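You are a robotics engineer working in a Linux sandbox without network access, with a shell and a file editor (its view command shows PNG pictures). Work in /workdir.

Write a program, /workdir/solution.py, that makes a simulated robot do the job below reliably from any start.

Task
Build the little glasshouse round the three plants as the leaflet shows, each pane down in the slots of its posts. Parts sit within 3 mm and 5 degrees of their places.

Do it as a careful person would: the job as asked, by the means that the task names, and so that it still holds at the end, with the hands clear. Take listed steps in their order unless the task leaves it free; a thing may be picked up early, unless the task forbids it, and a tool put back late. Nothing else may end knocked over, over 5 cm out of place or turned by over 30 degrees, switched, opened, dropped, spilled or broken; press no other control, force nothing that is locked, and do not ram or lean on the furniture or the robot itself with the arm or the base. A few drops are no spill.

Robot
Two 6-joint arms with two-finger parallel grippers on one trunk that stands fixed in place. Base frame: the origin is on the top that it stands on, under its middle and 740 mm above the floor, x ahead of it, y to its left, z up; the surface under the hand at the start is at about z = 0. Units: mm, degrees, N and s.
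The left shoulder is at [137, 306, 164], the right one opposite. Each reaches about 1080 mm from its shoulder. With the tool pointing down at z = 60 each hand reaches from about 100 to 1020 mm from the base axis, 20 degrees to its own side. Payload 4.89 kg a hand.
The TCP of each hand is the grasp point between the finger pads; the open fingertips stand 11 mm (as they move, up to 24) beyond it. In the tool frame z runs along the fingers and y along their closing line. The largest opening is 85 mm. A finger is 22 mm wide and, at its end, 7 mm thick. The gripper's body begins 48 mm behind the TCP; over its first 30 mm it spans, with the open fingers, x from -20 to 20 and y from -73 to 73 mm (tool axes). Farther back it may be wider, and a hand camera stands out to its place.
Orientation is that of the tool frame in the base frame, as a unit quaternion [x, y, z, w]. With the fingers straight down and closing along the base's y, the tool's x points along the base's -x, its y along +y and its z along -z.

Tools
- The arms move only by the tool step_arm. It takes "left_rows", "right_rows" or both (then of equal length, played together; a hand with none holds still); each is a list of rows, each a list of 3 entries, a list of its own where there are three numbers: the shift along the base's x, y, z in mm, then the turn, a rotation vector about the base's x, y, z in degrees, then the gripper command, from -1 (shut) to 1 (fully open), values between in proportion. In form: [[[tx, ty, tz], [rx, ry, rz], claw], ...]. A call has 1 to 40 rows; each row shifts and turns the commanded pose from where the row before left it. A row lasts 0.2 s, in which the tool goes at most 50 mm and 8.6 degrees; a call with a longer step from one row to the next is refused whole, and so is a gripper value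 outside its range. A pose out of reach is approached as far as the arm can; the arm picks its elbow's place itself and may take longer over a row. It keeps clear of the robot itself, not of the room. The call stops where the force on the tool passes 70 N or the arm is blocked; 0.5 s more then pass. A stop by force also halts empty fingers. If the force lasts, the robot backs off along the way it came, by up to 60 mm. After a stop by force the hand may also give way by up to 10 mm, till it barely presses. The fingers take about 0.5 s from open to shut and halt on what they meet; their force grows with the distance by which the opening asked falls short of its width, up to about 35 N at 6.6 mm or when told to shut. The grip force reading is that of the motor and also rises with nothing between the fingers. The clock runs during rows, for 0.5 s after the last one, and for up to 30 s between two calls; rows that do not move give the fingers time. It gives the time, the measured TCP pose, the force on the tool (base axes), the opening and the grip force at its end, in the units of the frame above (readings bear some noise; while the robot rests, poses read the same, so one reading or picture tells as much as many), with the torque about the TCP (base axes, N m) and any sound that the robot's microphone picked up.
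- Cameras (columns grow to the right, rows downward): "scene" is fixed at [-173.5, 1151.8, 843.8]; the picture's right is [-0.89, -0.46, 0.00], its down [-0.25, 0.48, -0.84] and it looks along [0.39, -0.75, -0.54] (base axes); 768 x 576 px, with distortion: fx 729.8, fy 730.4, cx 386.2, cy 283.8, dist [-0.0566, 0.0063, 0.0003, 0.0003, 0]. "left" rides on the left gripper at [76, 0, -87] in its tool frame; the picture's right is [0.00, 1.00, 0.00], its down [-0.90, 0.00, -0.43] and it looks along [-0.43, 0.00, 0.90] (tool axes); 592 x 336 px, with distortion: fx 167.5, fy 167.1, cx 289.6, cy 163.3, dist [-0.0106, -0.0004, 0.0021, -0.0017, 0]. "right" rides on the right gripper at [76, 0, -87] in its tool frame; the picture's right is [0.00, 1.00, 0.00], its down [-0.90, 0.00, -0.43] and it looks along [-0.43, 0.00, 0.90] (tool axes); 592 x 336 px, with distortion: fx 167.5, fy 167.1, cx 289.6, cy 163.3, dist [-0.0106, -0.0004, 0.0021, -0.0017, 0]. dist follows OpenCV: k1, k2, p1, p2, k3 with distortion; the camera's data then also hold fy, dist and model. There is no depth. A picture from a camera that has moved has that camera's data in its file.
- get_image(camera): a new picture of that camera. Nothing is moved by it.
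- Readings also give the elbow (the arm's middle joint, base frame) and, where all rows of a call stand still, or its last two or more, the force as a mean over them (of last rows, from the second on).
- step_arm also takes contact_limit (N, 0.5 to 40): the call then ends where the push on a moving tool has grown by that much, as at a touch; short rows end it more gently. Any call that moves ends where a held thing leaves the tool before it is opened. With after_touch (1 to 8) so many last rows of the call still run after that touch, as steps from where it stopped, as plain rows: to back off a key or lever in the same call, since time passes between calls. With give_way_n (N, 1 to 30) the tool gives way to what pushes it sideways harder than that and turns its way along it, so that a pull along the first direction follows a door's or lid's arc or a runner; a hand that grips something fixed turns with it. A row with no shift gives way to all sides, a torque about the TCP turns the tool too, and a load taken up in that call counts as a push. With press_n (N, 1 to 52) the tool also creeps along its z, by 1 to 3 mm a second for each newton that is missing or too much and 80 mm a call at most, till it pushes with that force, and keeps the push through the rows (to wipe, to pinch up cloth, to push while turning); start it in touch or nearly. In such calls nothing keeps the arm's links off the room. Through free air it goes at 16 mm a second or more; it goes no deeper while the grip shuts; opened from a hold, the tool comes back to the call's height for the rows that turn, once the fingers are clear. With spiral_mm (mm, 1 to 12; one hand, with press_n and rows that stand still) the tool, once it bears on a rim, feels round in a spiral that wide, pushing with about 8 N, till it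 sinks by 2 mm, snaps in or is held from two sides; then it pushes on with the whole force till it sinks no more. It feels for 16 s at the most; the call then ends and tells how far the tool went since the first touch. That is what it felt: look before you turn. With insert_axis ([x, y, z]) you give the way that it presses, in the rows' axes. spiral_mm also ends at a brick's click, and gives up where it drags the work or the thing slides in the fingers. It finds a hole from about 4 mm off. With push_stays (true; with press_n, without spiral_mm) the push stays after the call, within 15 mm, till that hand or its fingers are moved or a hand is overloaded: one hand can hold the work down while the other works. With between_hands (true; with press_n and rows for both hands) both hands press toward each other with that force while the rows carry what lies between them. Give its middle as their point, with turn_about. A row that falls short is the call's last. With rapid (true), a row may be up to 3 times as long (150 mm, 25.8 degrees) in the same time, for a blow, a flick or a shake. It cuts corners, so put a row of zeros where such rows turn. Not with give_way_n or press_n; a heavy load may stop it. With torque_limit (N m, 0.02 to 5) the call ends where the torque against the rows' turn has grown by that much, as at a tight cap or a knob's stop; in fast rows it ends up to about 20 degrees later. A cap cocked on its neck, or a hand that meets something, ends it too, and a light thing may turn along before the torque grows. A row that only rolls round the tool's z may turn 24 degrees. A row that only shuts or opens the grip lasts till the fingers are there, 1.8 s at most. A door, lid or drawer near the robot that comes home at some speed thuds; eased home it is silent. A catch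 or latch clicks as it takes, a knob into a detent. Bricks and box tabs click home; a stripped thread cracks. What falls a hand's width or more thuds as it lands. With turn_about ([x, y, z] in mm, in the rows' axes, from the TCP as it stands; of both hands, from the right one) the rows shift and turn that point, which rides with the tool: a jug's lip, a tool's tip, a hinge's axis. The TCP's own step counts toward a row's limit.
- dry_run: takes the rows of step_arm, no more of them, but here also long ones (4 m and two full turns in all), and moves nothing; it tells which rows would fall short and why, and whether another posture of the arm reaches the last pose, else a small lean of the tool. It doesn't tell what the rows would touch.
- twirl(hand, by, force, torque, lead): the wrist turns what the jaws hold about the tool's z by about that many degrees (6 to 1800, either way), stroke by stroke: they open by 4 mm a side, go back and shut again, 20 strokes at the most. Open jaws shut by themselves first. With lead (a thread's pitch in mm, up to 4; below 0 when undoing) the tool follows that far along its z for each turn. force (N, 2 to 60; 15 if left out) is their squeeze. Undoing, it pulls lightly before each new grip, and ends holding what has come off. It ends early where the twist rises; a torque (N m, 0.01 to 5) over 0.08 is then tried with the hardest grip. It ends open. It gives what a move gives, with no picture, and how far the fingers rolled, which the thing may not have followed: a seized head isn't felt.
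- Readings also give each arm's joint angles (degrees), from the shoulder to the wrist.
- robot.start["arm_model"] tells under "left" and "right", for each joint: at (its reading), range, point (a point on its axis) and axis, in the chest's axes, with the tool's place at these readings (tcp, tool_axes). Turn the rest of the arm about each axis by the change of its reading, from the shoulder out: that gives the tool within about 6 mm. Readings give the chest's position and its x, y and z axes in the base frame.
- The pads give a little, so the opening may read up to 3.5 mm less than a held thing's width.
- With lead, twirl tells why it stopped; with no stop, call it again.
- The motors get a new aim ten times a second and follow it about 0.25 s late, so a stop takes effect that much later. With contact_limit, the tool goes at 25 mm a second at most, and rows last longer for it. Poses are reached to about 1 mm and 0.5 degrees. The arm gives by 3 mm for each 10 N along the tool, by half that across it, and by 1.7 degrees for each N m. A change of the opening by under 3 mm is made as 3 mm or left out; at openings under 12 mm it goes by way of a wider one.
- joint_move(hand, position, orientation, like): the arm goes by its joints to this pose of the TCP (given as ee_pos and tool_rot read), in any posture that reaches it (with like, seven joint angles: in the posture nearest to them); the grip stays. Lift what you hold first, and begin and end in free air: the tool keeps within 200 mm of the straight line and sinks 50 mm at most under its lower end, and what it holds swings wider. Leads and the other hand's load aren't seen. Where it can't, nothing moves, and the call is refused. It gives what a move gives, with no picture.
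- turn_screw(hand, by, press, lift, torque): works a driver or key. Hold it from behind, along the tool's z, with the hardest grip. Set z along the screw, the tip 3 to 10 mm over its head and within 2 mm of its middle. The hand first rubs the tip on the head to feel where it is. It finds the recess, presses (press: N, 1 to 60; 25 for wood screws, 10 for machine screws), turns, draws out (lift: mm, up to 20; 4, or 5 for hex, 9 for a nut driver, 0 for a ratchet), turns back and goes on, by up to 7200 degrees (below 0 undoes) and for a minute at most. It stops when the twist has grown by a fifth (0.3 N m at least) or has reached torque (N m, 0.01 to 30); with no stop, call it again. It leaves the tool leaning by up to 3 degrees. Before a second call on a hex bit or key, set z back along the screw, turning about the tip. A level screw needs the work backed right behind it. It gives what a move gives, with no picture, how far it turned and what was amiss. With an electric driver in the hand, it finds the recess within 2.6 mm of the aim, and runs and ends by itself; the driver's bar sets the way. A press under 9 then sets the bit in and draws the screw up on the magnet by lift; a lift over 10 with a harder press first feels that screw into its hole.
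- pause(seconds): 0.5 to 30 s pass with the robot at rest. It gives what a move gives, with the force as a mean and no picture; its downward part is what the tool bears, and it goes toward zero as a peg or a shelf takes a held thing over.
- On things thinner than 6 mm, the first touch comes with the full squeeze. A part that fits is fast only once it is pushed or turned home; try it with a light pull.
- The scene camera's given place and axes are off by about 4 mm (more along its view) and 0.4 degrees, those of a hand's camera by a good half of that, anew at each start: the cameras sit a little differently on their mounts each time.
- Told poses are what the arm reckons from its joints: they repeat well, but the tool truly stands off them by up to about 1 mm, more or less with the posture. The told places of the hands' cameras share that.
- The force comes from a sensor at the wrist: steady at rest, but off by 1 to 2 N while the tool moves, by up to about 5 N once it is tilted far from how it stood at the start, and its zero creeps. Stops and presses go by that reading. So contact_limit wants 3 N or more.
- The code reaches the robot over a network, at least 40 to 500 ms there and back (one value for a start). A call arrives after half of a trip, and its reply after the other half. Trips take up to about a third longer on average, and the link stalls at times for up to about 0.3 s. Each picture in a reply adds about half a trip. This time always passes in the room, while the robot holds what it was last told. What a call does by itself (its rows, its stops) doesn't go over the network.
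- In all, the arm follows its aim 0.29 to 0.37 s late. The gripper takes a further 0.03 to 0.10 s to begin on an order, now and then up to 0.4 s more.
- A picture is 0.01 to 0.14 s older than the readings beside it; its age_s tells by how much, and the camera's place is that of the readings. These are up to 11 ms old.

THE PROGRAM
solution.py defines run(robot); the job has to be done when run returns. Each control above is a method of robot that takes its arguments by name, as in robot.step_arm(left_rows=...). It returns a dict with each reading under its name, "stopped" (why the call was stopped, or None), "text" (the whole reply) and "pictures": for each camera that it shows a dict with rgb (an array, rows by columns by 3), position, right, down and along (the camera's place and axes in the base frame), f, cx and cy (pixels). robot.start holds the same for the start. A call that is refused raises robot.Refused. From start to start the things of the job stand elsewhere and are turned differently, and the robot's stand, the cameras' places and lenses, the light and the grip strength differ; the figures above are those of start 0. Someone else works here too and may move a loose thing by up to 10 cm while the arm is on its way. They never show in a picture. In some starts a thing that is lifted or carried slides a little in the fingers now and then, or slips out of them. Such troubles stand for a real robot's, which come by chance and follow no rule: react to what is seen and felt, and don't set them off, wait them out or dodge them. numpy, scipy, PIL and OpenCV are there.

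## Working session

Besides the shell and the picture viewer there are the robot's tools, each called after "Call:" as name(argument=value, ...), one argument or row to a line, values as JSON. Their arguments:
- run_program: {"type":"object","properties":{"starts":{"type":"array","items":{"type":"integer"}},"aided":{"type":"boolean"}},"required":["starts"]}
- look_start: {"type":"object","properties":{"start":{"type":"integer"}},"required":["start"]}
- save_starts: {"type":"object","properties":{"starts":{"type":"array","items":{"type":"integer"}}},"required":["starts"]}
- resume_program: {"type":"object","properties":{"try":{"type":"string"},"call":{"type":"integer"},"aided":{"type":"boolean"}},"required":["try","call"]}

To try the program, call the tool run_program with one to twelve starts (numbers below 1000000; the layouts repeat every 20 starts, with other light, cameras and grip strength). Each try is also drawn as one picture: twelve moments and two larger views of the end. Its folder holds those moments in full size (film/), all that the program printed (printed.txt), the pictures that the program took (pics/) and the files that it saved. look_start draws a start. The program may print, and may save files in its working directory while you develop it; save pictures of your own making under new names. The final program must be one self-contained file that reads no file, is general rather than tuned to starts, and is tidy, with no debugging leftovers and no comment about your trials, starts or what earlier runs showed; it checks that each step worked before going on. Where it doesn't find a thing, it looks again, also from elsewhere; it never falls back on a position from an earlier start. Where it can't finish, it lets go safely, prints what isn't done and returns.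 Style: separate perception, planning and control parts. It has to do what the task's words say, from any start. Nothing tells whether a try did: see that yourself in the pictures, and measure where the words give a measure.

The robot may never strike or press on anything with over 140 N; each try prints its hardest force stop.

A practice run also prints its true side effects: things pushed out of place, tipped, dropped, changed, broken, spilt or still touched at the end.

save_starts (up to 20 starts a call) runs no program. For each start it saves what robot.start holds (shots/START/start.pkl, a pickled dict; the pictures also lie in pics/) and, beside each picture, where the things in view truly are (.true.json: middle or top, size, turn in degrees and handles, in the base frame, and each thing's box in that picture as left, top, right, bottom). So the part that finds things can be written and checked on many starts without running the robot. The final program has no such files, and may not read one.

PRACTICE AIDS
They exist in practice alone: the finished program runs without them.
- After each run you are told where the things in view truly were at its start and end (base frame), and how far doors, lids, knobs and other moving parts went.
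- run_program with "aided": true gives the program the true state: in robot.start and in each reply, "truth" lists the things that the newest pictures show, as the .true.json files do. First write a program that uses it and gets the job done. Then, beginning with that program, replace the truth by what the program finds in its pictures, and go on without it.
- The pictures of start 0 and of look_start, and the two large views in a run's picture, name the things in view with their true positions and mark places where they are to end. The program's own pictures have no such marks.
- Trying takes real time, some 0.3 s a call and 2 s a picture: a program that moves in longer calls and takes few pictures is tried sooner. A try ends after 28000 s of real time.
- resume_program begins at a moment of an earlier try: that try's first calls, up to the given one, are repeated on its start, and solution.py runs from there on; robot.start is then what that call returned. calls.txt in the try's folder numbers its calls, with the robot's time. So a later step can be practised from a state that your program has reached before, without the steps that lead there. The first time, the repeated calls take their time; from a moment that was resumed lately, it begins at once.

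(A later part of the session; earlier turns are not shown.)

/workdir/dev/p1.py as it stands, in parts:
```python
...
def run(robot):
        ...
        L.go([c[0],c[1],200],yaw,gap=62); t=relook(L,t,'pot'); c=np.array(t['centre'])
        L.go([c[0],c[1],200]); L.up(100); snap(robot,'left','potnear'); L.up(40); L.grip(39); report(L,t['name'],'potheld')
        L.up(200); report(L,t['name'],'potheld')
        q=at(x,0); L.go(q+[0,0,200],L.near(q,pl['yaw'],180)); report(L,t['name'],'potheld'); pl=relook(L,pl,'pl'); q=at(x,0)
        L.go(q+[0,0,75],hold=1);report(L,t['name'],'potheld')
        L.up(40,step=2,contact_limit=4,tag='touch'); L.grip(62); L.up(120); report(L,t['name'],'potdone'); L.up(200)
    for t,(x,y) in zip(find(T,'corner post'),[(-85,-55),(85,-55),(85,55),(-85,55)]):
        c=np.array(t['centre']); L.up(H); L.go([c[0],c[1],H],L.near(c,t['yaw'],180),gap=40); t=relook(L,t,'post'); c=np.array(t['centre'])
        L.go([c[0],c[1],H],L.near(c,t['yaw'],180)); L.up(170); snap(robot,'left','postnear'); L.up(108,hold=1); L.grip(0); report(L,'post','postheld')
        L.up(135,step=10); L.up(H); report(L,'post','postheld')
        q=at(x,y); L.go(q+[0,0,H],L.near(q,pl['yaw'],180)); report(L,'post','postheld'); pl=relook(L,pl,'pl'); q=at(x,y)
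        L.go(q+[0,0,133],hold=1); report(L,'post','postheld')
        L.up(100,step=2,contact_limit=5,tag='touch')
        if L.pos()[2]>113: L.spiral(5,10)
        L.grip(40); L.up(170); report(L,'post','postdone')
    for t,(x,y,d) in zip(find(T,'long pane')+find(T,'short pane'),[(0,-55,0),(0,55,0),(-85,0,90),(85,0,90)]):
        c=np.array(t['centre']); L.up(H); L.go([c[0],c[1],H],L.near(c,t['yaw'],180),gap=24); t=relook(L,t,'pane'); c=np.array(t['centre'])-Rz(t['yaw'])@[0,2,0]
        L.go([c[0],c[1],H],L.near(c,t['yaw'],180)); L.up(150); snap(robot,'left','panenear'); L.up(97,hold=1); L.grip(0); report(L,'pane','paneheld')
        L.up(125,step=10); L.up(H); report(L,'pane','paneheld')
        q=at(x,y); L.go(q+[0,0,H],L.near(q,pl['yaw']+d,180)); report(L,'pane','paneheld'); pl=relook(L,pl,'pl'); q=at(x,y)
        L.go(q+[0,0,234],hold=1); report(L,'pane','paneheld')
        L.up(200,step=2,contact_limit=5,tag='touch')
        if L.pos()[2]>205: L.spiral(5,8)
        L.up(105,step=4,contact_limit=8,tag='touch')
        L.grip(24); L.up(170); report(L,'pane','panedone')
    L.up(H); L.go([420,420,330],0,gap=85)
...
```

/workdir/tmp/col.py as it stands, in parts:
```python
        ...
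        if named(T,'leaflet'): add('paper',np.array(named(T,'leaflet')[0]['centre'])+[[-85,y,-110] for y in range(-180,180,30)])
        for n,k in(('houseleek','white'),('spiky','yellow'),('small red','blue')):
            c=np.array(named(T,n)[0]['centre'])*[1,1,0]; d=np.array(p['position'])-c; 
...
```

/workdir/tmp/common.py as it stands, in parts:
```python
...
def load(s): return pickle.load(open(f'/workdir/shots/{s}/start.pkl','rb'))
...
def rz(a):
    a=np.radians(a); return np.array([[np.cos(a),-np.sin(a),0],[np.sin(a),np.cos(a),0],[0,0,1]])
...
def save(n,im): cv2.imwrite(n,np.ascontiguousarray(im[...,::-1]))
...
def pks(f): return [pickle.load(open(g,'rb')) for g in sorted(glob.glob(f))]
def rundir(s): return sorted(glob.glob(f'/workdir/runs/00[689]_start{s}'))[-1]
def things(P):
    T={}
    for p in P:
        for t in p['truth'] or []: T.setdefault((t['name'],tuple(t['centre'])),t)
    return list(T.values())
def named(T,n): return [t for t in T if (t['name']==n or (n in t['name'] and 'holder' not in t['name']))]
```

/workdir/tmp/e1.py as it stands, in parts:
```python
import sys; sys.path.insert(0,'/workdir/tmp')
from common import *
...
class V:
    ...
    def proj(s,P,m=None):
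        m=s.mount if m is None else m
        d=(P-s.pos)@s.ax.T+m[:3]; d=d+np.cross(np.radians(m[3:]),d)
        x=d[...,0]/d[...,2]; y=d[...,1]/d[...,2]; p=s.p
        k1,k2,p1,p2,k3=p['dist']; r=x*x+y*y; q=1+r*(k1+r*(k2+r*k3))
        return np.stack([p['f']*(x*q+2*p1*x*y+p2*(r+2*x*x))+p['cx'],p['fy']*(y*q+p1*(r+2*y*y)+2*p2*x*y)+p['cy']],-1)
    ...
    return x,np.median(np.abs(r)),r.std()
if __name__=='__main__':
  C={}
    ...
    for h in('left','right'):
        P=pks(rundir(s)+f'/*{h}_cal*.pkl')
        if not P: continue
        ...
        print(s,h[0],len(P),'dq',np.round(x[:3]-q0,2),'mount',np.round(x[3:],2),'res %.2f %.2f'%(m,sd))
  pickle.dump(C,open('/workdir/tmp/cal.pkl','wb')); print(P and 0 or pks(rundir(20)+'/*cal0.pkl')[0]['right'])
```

```bash
cd /workdir && cat > tmp/geo.py <<'E'
import sys; sys.path.insert(0,'/workdir/tmp')
from e1 import *
C=pickle.load(open('/workdir/tmp/cal.pkl','rb'))
def get(s,tag,i=0):
    f=sorted(glob.glob(rundir(s)+f'/x*_{tag}.pkl'))[i]; p=pickle.load(open(f,'rb')); h=f.split('_')[-2]
    v=V(p,C[s,h][3:]); v.h=h; v.tcp=p['tcp'][h]
    t=named(things(pks(rundir(s)+f'/*{h}_cal*.pkl')),'plinth')[0]; v.off=np.r_[C[s,h][:2]-t['centre'][:2],0]
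    return v
def near(v,n):
    L=named(v.p['truth'],n); t=min(L,key=lambda t:np.linalg.norm(np.array(t['centre'][:2])-v.tcp[0][:2])); return np.array(t['centre'])+v.off,t['yaw'],t
def orth(v,c,yaw,z,hx,hy,res,grid=10,label=''):
    u,w=np.meshgrid(np.arange(-hx,hx,res),np.arange(hy,-hy,-res))
    q=v.proj(np.stack([u,w,u*0],-1)@rz(yaw).T+np.array([c[0],c[1],z])).astype(np.float32)
    im=cv2.remap(v.p['rgb'],q,None,cv2.INTER_CUBIC)
    for g in np.arange(-(hx//grid)*grid,hx,grid):
        for k in np.arange(-(hy//grid)*grid,hy,grid): cv2.circle(im,(int(round((g+hx)/res)),int(round((hy-k)/res))),2 if g==0 or k==0 else 1,(255,0,0),-1)
    cv2.putText(im,label,(3,14),0,0.5,(255,0,0),1)
    return im
def sheet(rows):
    R=[np.hstack([np.pad(i,((0,max(j.shape[0] for j in r)-i.shape[0]),(0,4),(0,0))) for i in r]) for r in rows]
    save('/workdir/tmp/m.png',np.vstack([np.pad(r,((0,4),(0,max(q.shape[1] for q in R)-r.shape[1]),(0,0))) for r in R]))
if __name__=='__main__':
    rows=[]
    r=[]
    for s in(4,7,0,1,5):
        v=get(s,'postnear',1); c,y,t=near(v,'post'); r.append(orth(v,c,y,133,20,20,.125,5,'post %d'%s))
    rows.append(r); r=[]
    for s,i,n in((4,0,'houseleek'),(4,1,'spiky'),(4,2,'small red'),(7,0,'houseleek'),(7,2,'small red')):
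        v=get(s,'potnear',i); c,y,t=near(v,n); yaw=np.degrees(np.arctan2(*(c-v.pos)[[1,0]])); r.append(orth(v,c,yaw,45,40,40,.25,10,'pot z45')); print(t['size'])
    rows.append(r); r=[]
    for s,i in((4,0),(7,2)):
        v=get(s,'panenear',i); c,y,t=near(v,'pane'); r.append(orth(v,c,y,105,100,25,.25,10,'pane')); print(t)
    rows.append(r); r=[]
    v=get(4,'framefar'); c,y,t=near(v,'eaves'); r.append(orth(v,c,y,16,120,90,.3,10,'frame'))
    v=get(4,'rooffar'); c,y,t=near(v,'roof'); r.append(orth(v,c,y,8,120,90,.3,10,'roof z8')); print(t)
    rows.append(r)
    sheet(rows)
E
python tmp/geo.py
```

```text
[44.0, 44.0, 62.0]
[44.0, 44.0, 65.0]
[44.0, 44.0, 59.0]
[44.0, 44.0, 62.0]
[44.0, 44.0, 59.0]
{'name': 'long pane', 'centre': [349.0, 287.0, 56.0], 'size': [158.0, 4.0, 99.0], 'yaw': -65.0, 'tilt': 3, 'foot_top_z': [6.0, 105.0]}
{'name': 'short pane', 'centre': [330.0, 266.0, 56.0], 'size': [98.0, 4.0, 99.0], 'yaw': -94.0, 'tilt': 3, 'foot_top_z': [6.0, 105.0]}
{'name': 'gabled roof', 'centre': [498.0, -292.0, 39.0], 'size': [190.0, 130.0, 78.0], 'yaw': -86.0, 'tilt': 0, 'foot_top_z': [0.0, 78.0]}
```

View /workdir/tmp/m.png

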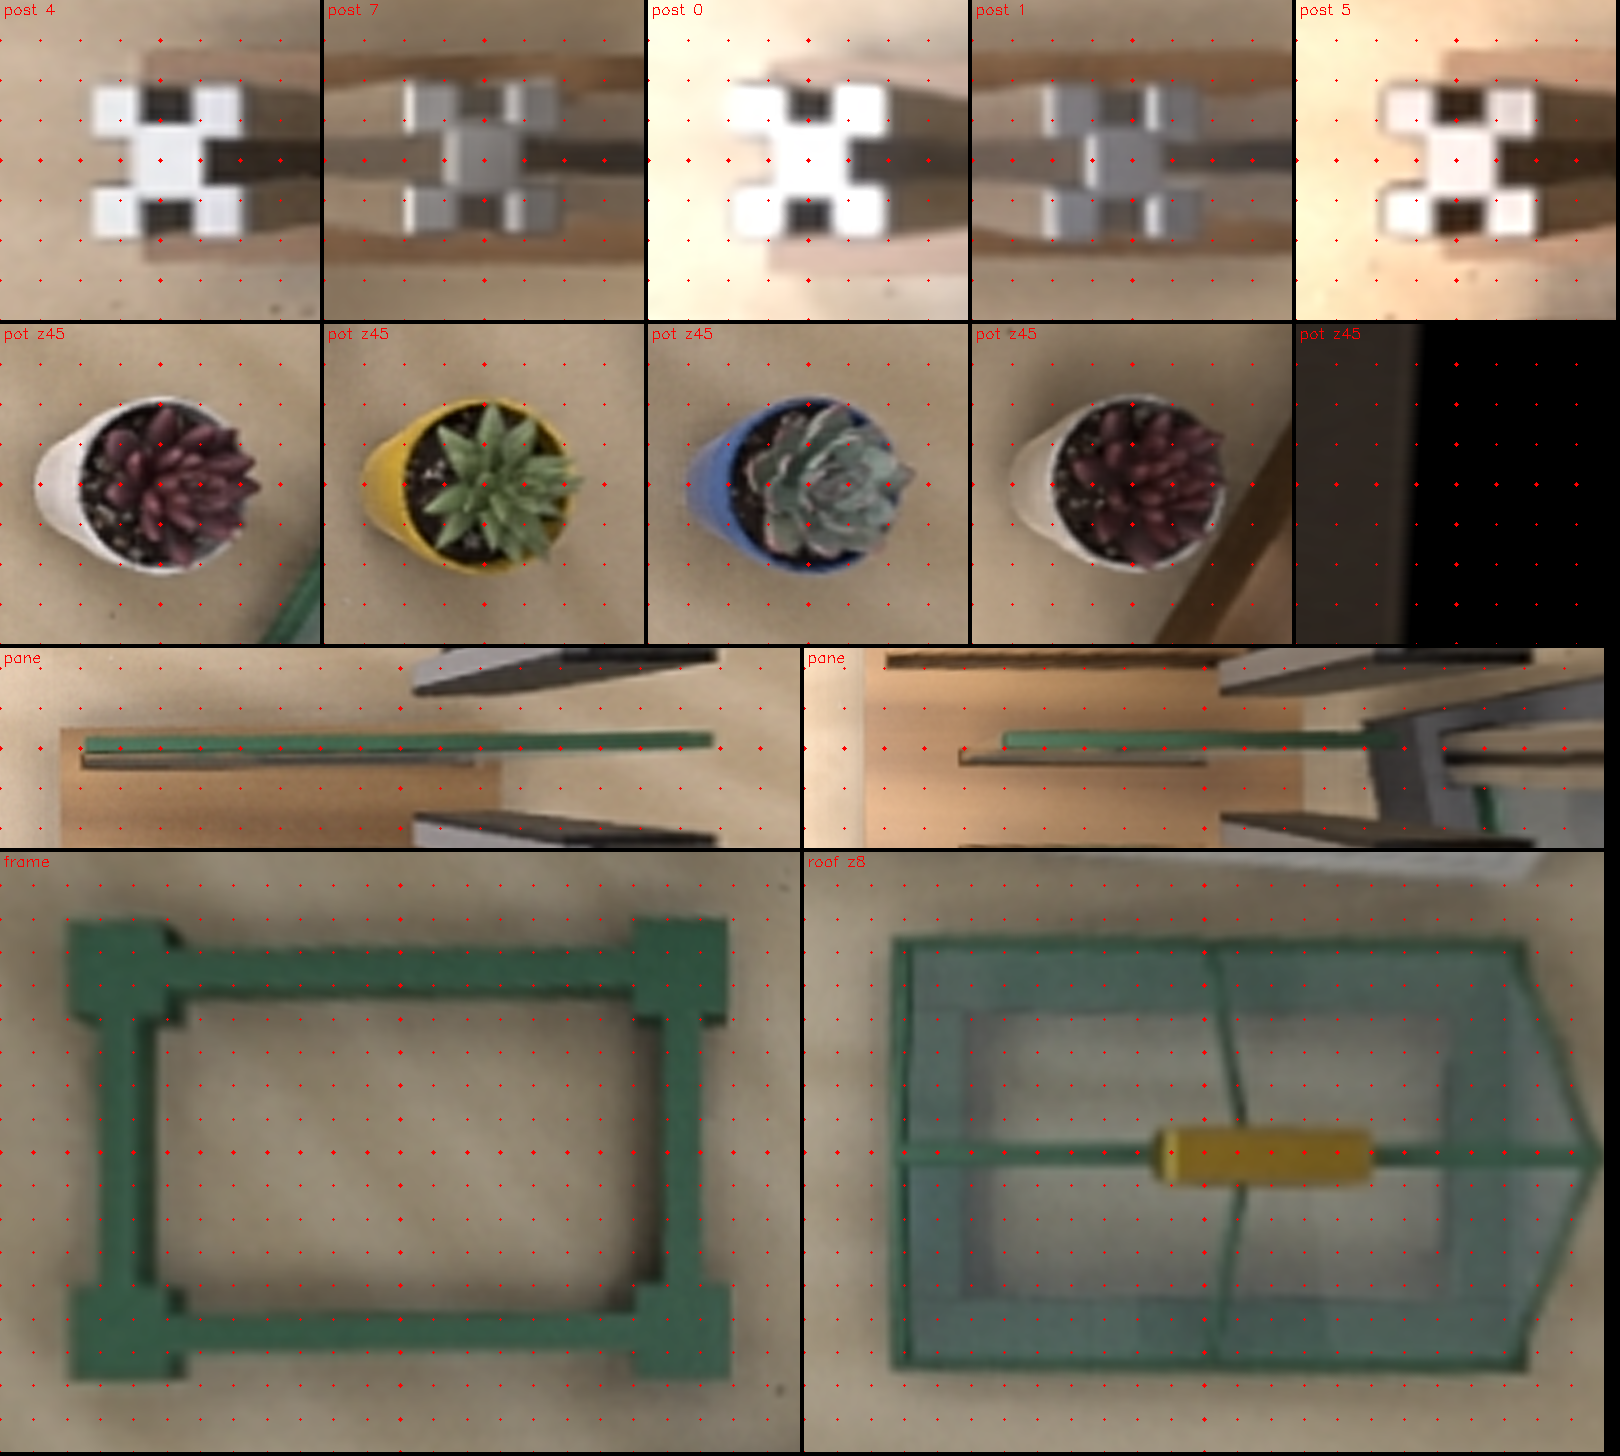

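```bash
cd /workdir && cat > tmp/g2.py <<'E'
from geo import *
def crop(v,x0,x1,y0,y1,k): return cv2.resize(v.p['rgb'][y0:y1,x0:x1],None,fx=k,fy=k,interpolation=cv2.INTER_CUBIC)
r=[crop(get(s,t,i),245,335,50,300,2.4) for s,t,i in((4,'postheld',0),(7,'postheld',2),(0,'postheld',1),(4,'potheld',1),(7,'potheld',2),(4,'paneheld',0),(7,'paneheld',1),(7,'paneheld',2))]
rows=[r,[crop(get(4,t),100,480,0,336,1.5) for t in('frameheld','roofheld','roofdone')],[crop(get(7,t),100,480,0,336,1.5) for t in('framenear','framedone','roofnear')]]
sheet(rows)
E
cd tmp && python g2.py; grep -h "IN eaves\|IN roof" ../runs/006_start4/printed.txt ../runs/006_start7/printed.txt | cut -c1-110 | awk 'NR%2==0'
```

```text
      IN eaves [  0.1 -55.6  18.3] c [260.0, -330.0, 8.0] dyaw -180.0 tilt 0 [0.0, 16.0]
      IN eaves [  0.  -55.1  18.4] c [260.0, -330.0, 8.0] dyaw -180.0 tilt 0 [0.0, 16.0]
      IN eaves [ -0.5 -55.3  18.3] c [260.0, -330.0, 32.0] dyaw -180.0 tilt 0 [24.0, 40.0]
      IN eaves [ -0.8 -54.8  22.1] c [274.0, -59.0, 243.0] dyaw -180.0 tilt 1 [233.0, 253.0]
      IN eaves [  0.1 -54.9  21.5] c [274.0, -60.0, 132.0] dyaw -180.0 tilt 0 [124.0, 140.0]
      IN eaves [ -0.5 -55.   77.7] c [274.0, -60.0, 132.0] dyaw -180.0 tilt 0 [124.0, 140.0]
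      IN roof [-0.4 -0.2 46.1] c [498.0, -292.0, 39.0] dyaw 0.0 tilt 0 [0.0, 78.0]
      IN roof [ 0.  -0.5 46.3] c [497.0, -292.0, 64.0] dyaw 0.0 tilt 0 [25.0, 103.0]
      IN roof [-0.3  0.4 55.6] c [273.0, -60.0, 209.0] dyaw 0.0 tilt 0 [169.0, 249.0]
      IN roof [ 0.2  0.4 56. ] c [273.0, -60.0, 184.0] dyaw 0.0 tilt 0 [145.0, 224.0]
      IN roof [-0.2  0.4 55.4] c [274.0, -61.0, 184.0] dyaw 0.0 tilt 1 [144.0, 224.0]
      IN roof [-1.4 -0.4 56. ] c [275.0, -60.0, 172.0] dyaw 0.0 tilt 0 [133.0, 211.0]
      IN eaves [ -0.1 -55.   18.8] c [171.0, -222.0, 8.0] dyaw -180.0 tilt 0 [0.0, 16.0]
      IN eaves [ -0.1 -55.4  18.6] c [171.0, -222.0, 32.0] dyaw -180.0 tilt 0 [24.0, 40.0]
      IN eaves [ -0.1 -54.6  18.9] c [239.0, 47.0, 246.0] dyaw -180.0 tilt 0 [238.0, 254.0]
      IN eaves [ -0.2 -55.2  18.8] c [239.0, 46.0, 132.0] dyaw -180.0 tilt 0 [124.0, 140.0]
      IN eaves [ -0.  -55.1  78.3] c [239.0, 46.0, 132.0] dyaw -180.0 tilt 0 [124.0, 140.0]
      IN roof [ 0.6  1.2 46.1] c [485.0, -165.0, 39.0] dyaw -180.0 tilt 0 [0.0, 78.0]
      IN roof [ 0.3  0.5 46.4] c [485.0, -165.0, 219.0] dyaw -180.0 tilt 0 [180.0, 259.0]
      IN roof [ 1.4 -0.3 45.8] c [238.0, 46.0, 194.0] dyaw -180.0 tilt 0 [154.0, 233.0]
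      IN roof [ 1.2 -0.5 46. ] c [238.0, 46.0, 172.0] dyaw -180.0 tilt 0 [133.0, 211.0]
```

View /workdir/tmp/m.png

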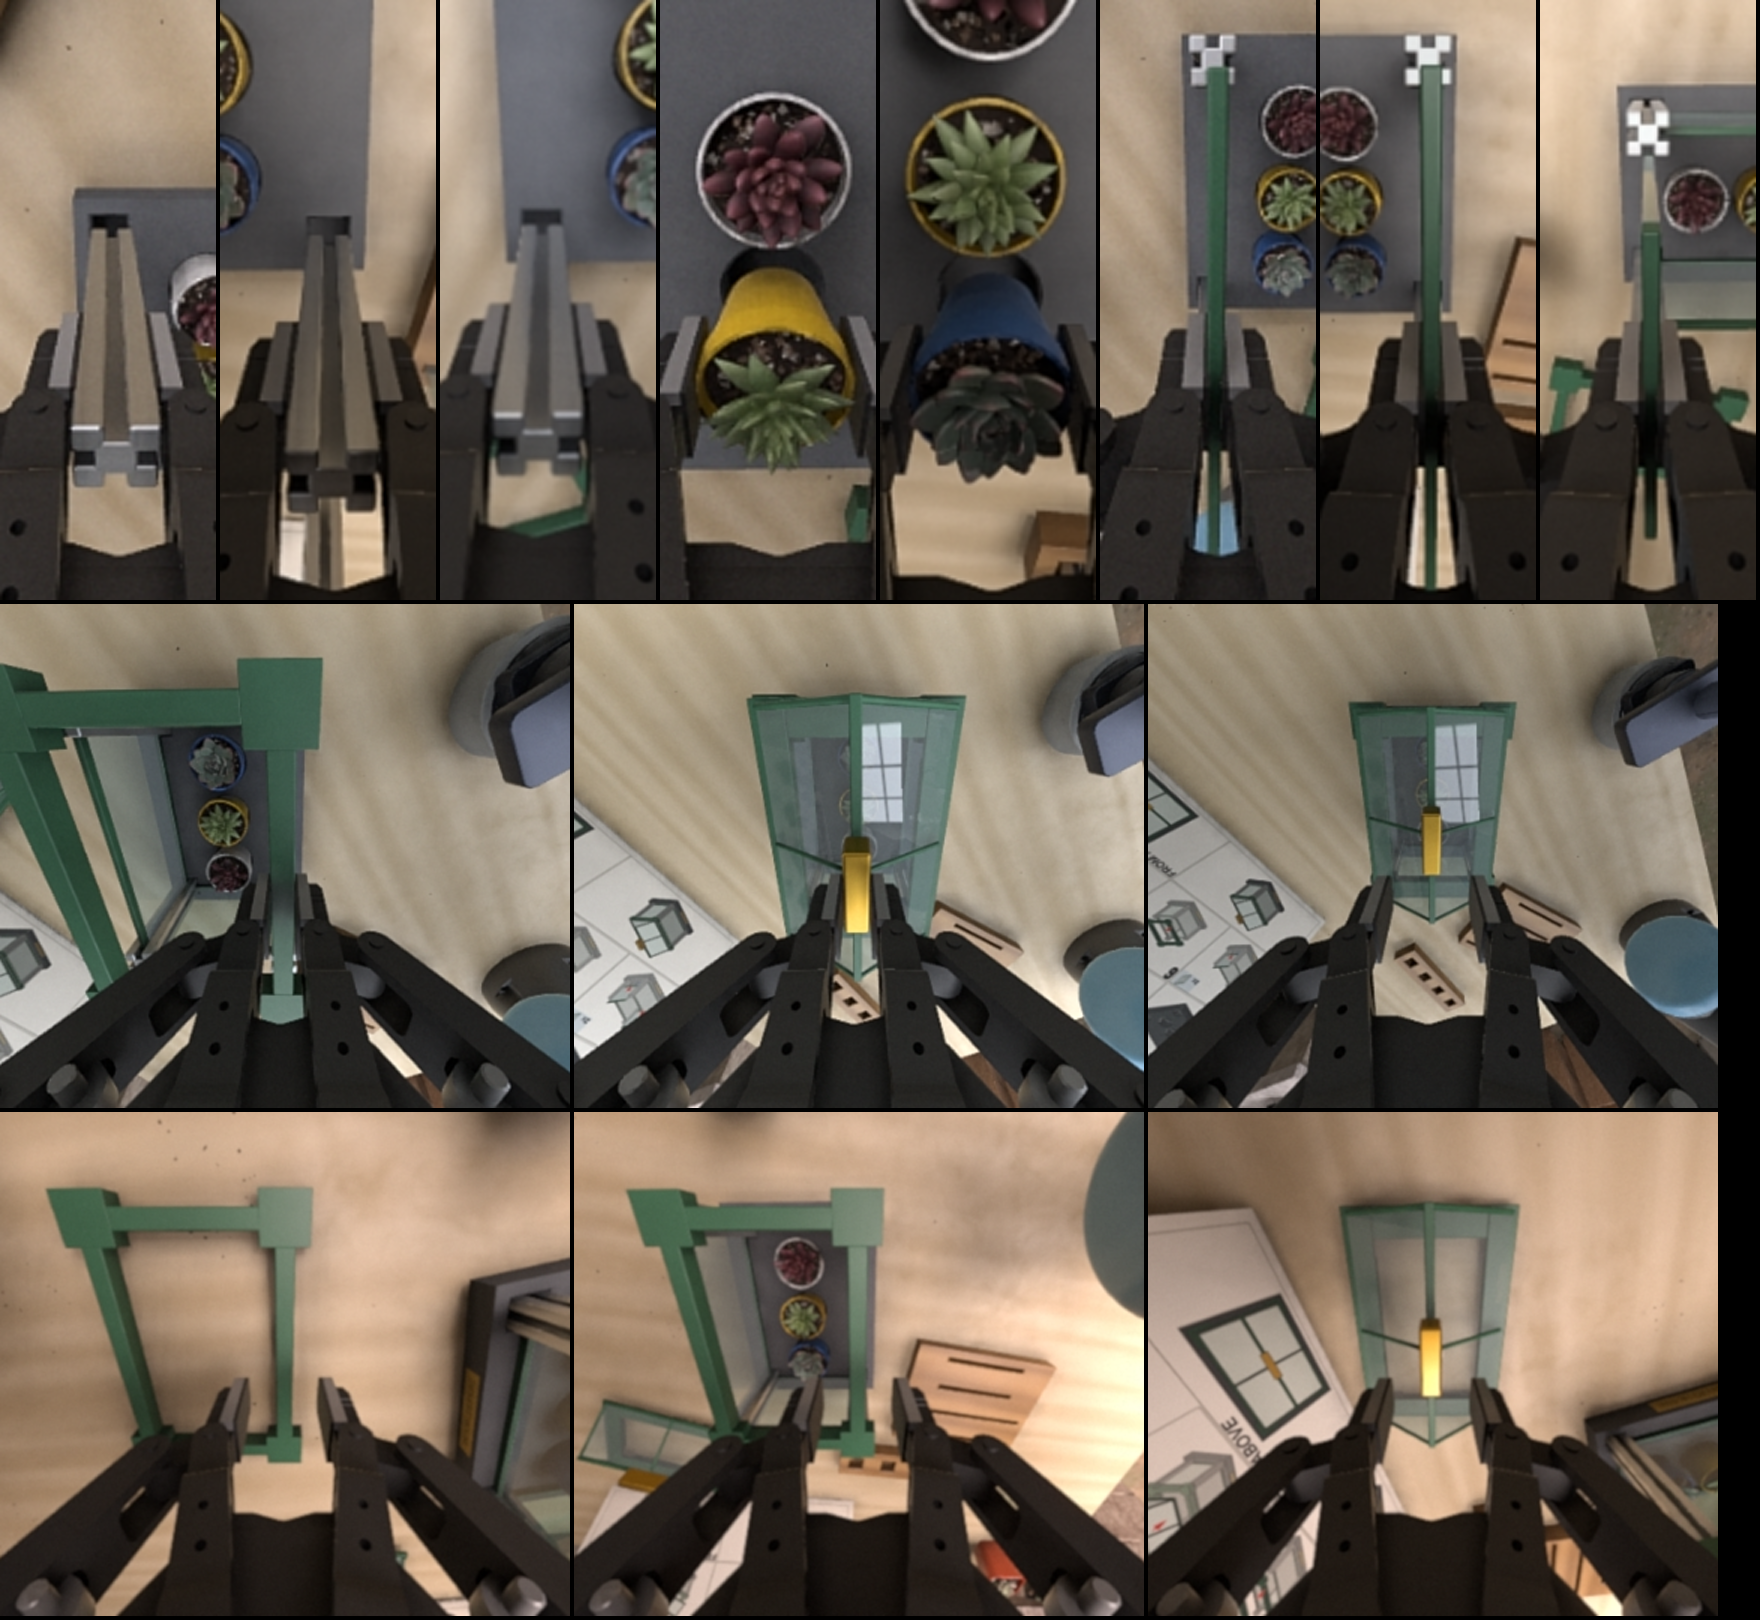

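```bash
cd /workdir/tmp && cat > g3.py <<'E'
from geo import *
def vert(v,c,yaw,axis,off,h,z0,z1,res,label):
    u,w=np.meshgrid(np.arange(-h,h,res),np.arange(z1,z0,-res))
    P=np.stack([u,u*0+off,w],-1) if axis==0 else np.stack([u*0+off,u,w],-1)
    im=cv2.remap(v.p['rgb'],v.proj(P@rz(yaw).T+[c[0],c[1],0]).astype(np.float32),None,cv2.INTER_CUBIC)
    for g in np.arange(-(h//10)*10,h,10):
        for k in np.arange(0,z1,10): cv2.circle(im,(int(round((g+h)/res)),int(round((z1-k)/res))),2 if g==0 or k==0 else 1,(255,0,0),-1)
    cv2.putText(im,label,(3,14),0,0.5,(255,0,0),1); return im
rows=[];r=[]
for s,tag,i in((4,'potnear',0),(4,'potheld',0),(7,'framenear',0),(4,'potnear',1)):
    v=get(s,tag,i)
    try: c,y,t=near(v,'roof')
    except: continue
    d=rz(y).T@(v.pos-c); print(d)
    r.append(vert(v,c,y,0,0,110,-10,90,.3,'roof mid plane') if abs(d[1])>abs(d[0]) else vert(v,c,y,1,93*np.sign(d[0]),80,-10,90,.3,'gable'))
rows.append(r[:3])
v=get(4,'roofnear'); c,y,t=near(v,'roof'); print(rz(y).T@(v.pos-c))
rows.append([orth(v,c,y,10,110,75,.25,10,'z10'),orth(v,c,y,58,110,20,.25,10,'z58')])
rows.append([orth(v,c,y,78,40,20,.125,5,'z78')])
# leaflet, nameplate
p=pks(rundir(22)+'/*cal[13].pkl')
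for q in p:
    v=V(q,C[22,'left'][3:]); x=C[22,'left']; rows[-1].append(vert(v,x,x[2],0,-75,60,-5,30,.25,'y=-75'))
sheet(rows)
E
python g3.py
```

```text
[-229.65950305  -73.70590186  147.1       ]
[-347.34953442 -128.22907599  127.3       ]
[  92.99895904 -372.93169129  128.4       ]
[-330.33888383  -49.82468984  147.5       ]
[-76.01708749  -0.65100893 177.8       ]
```

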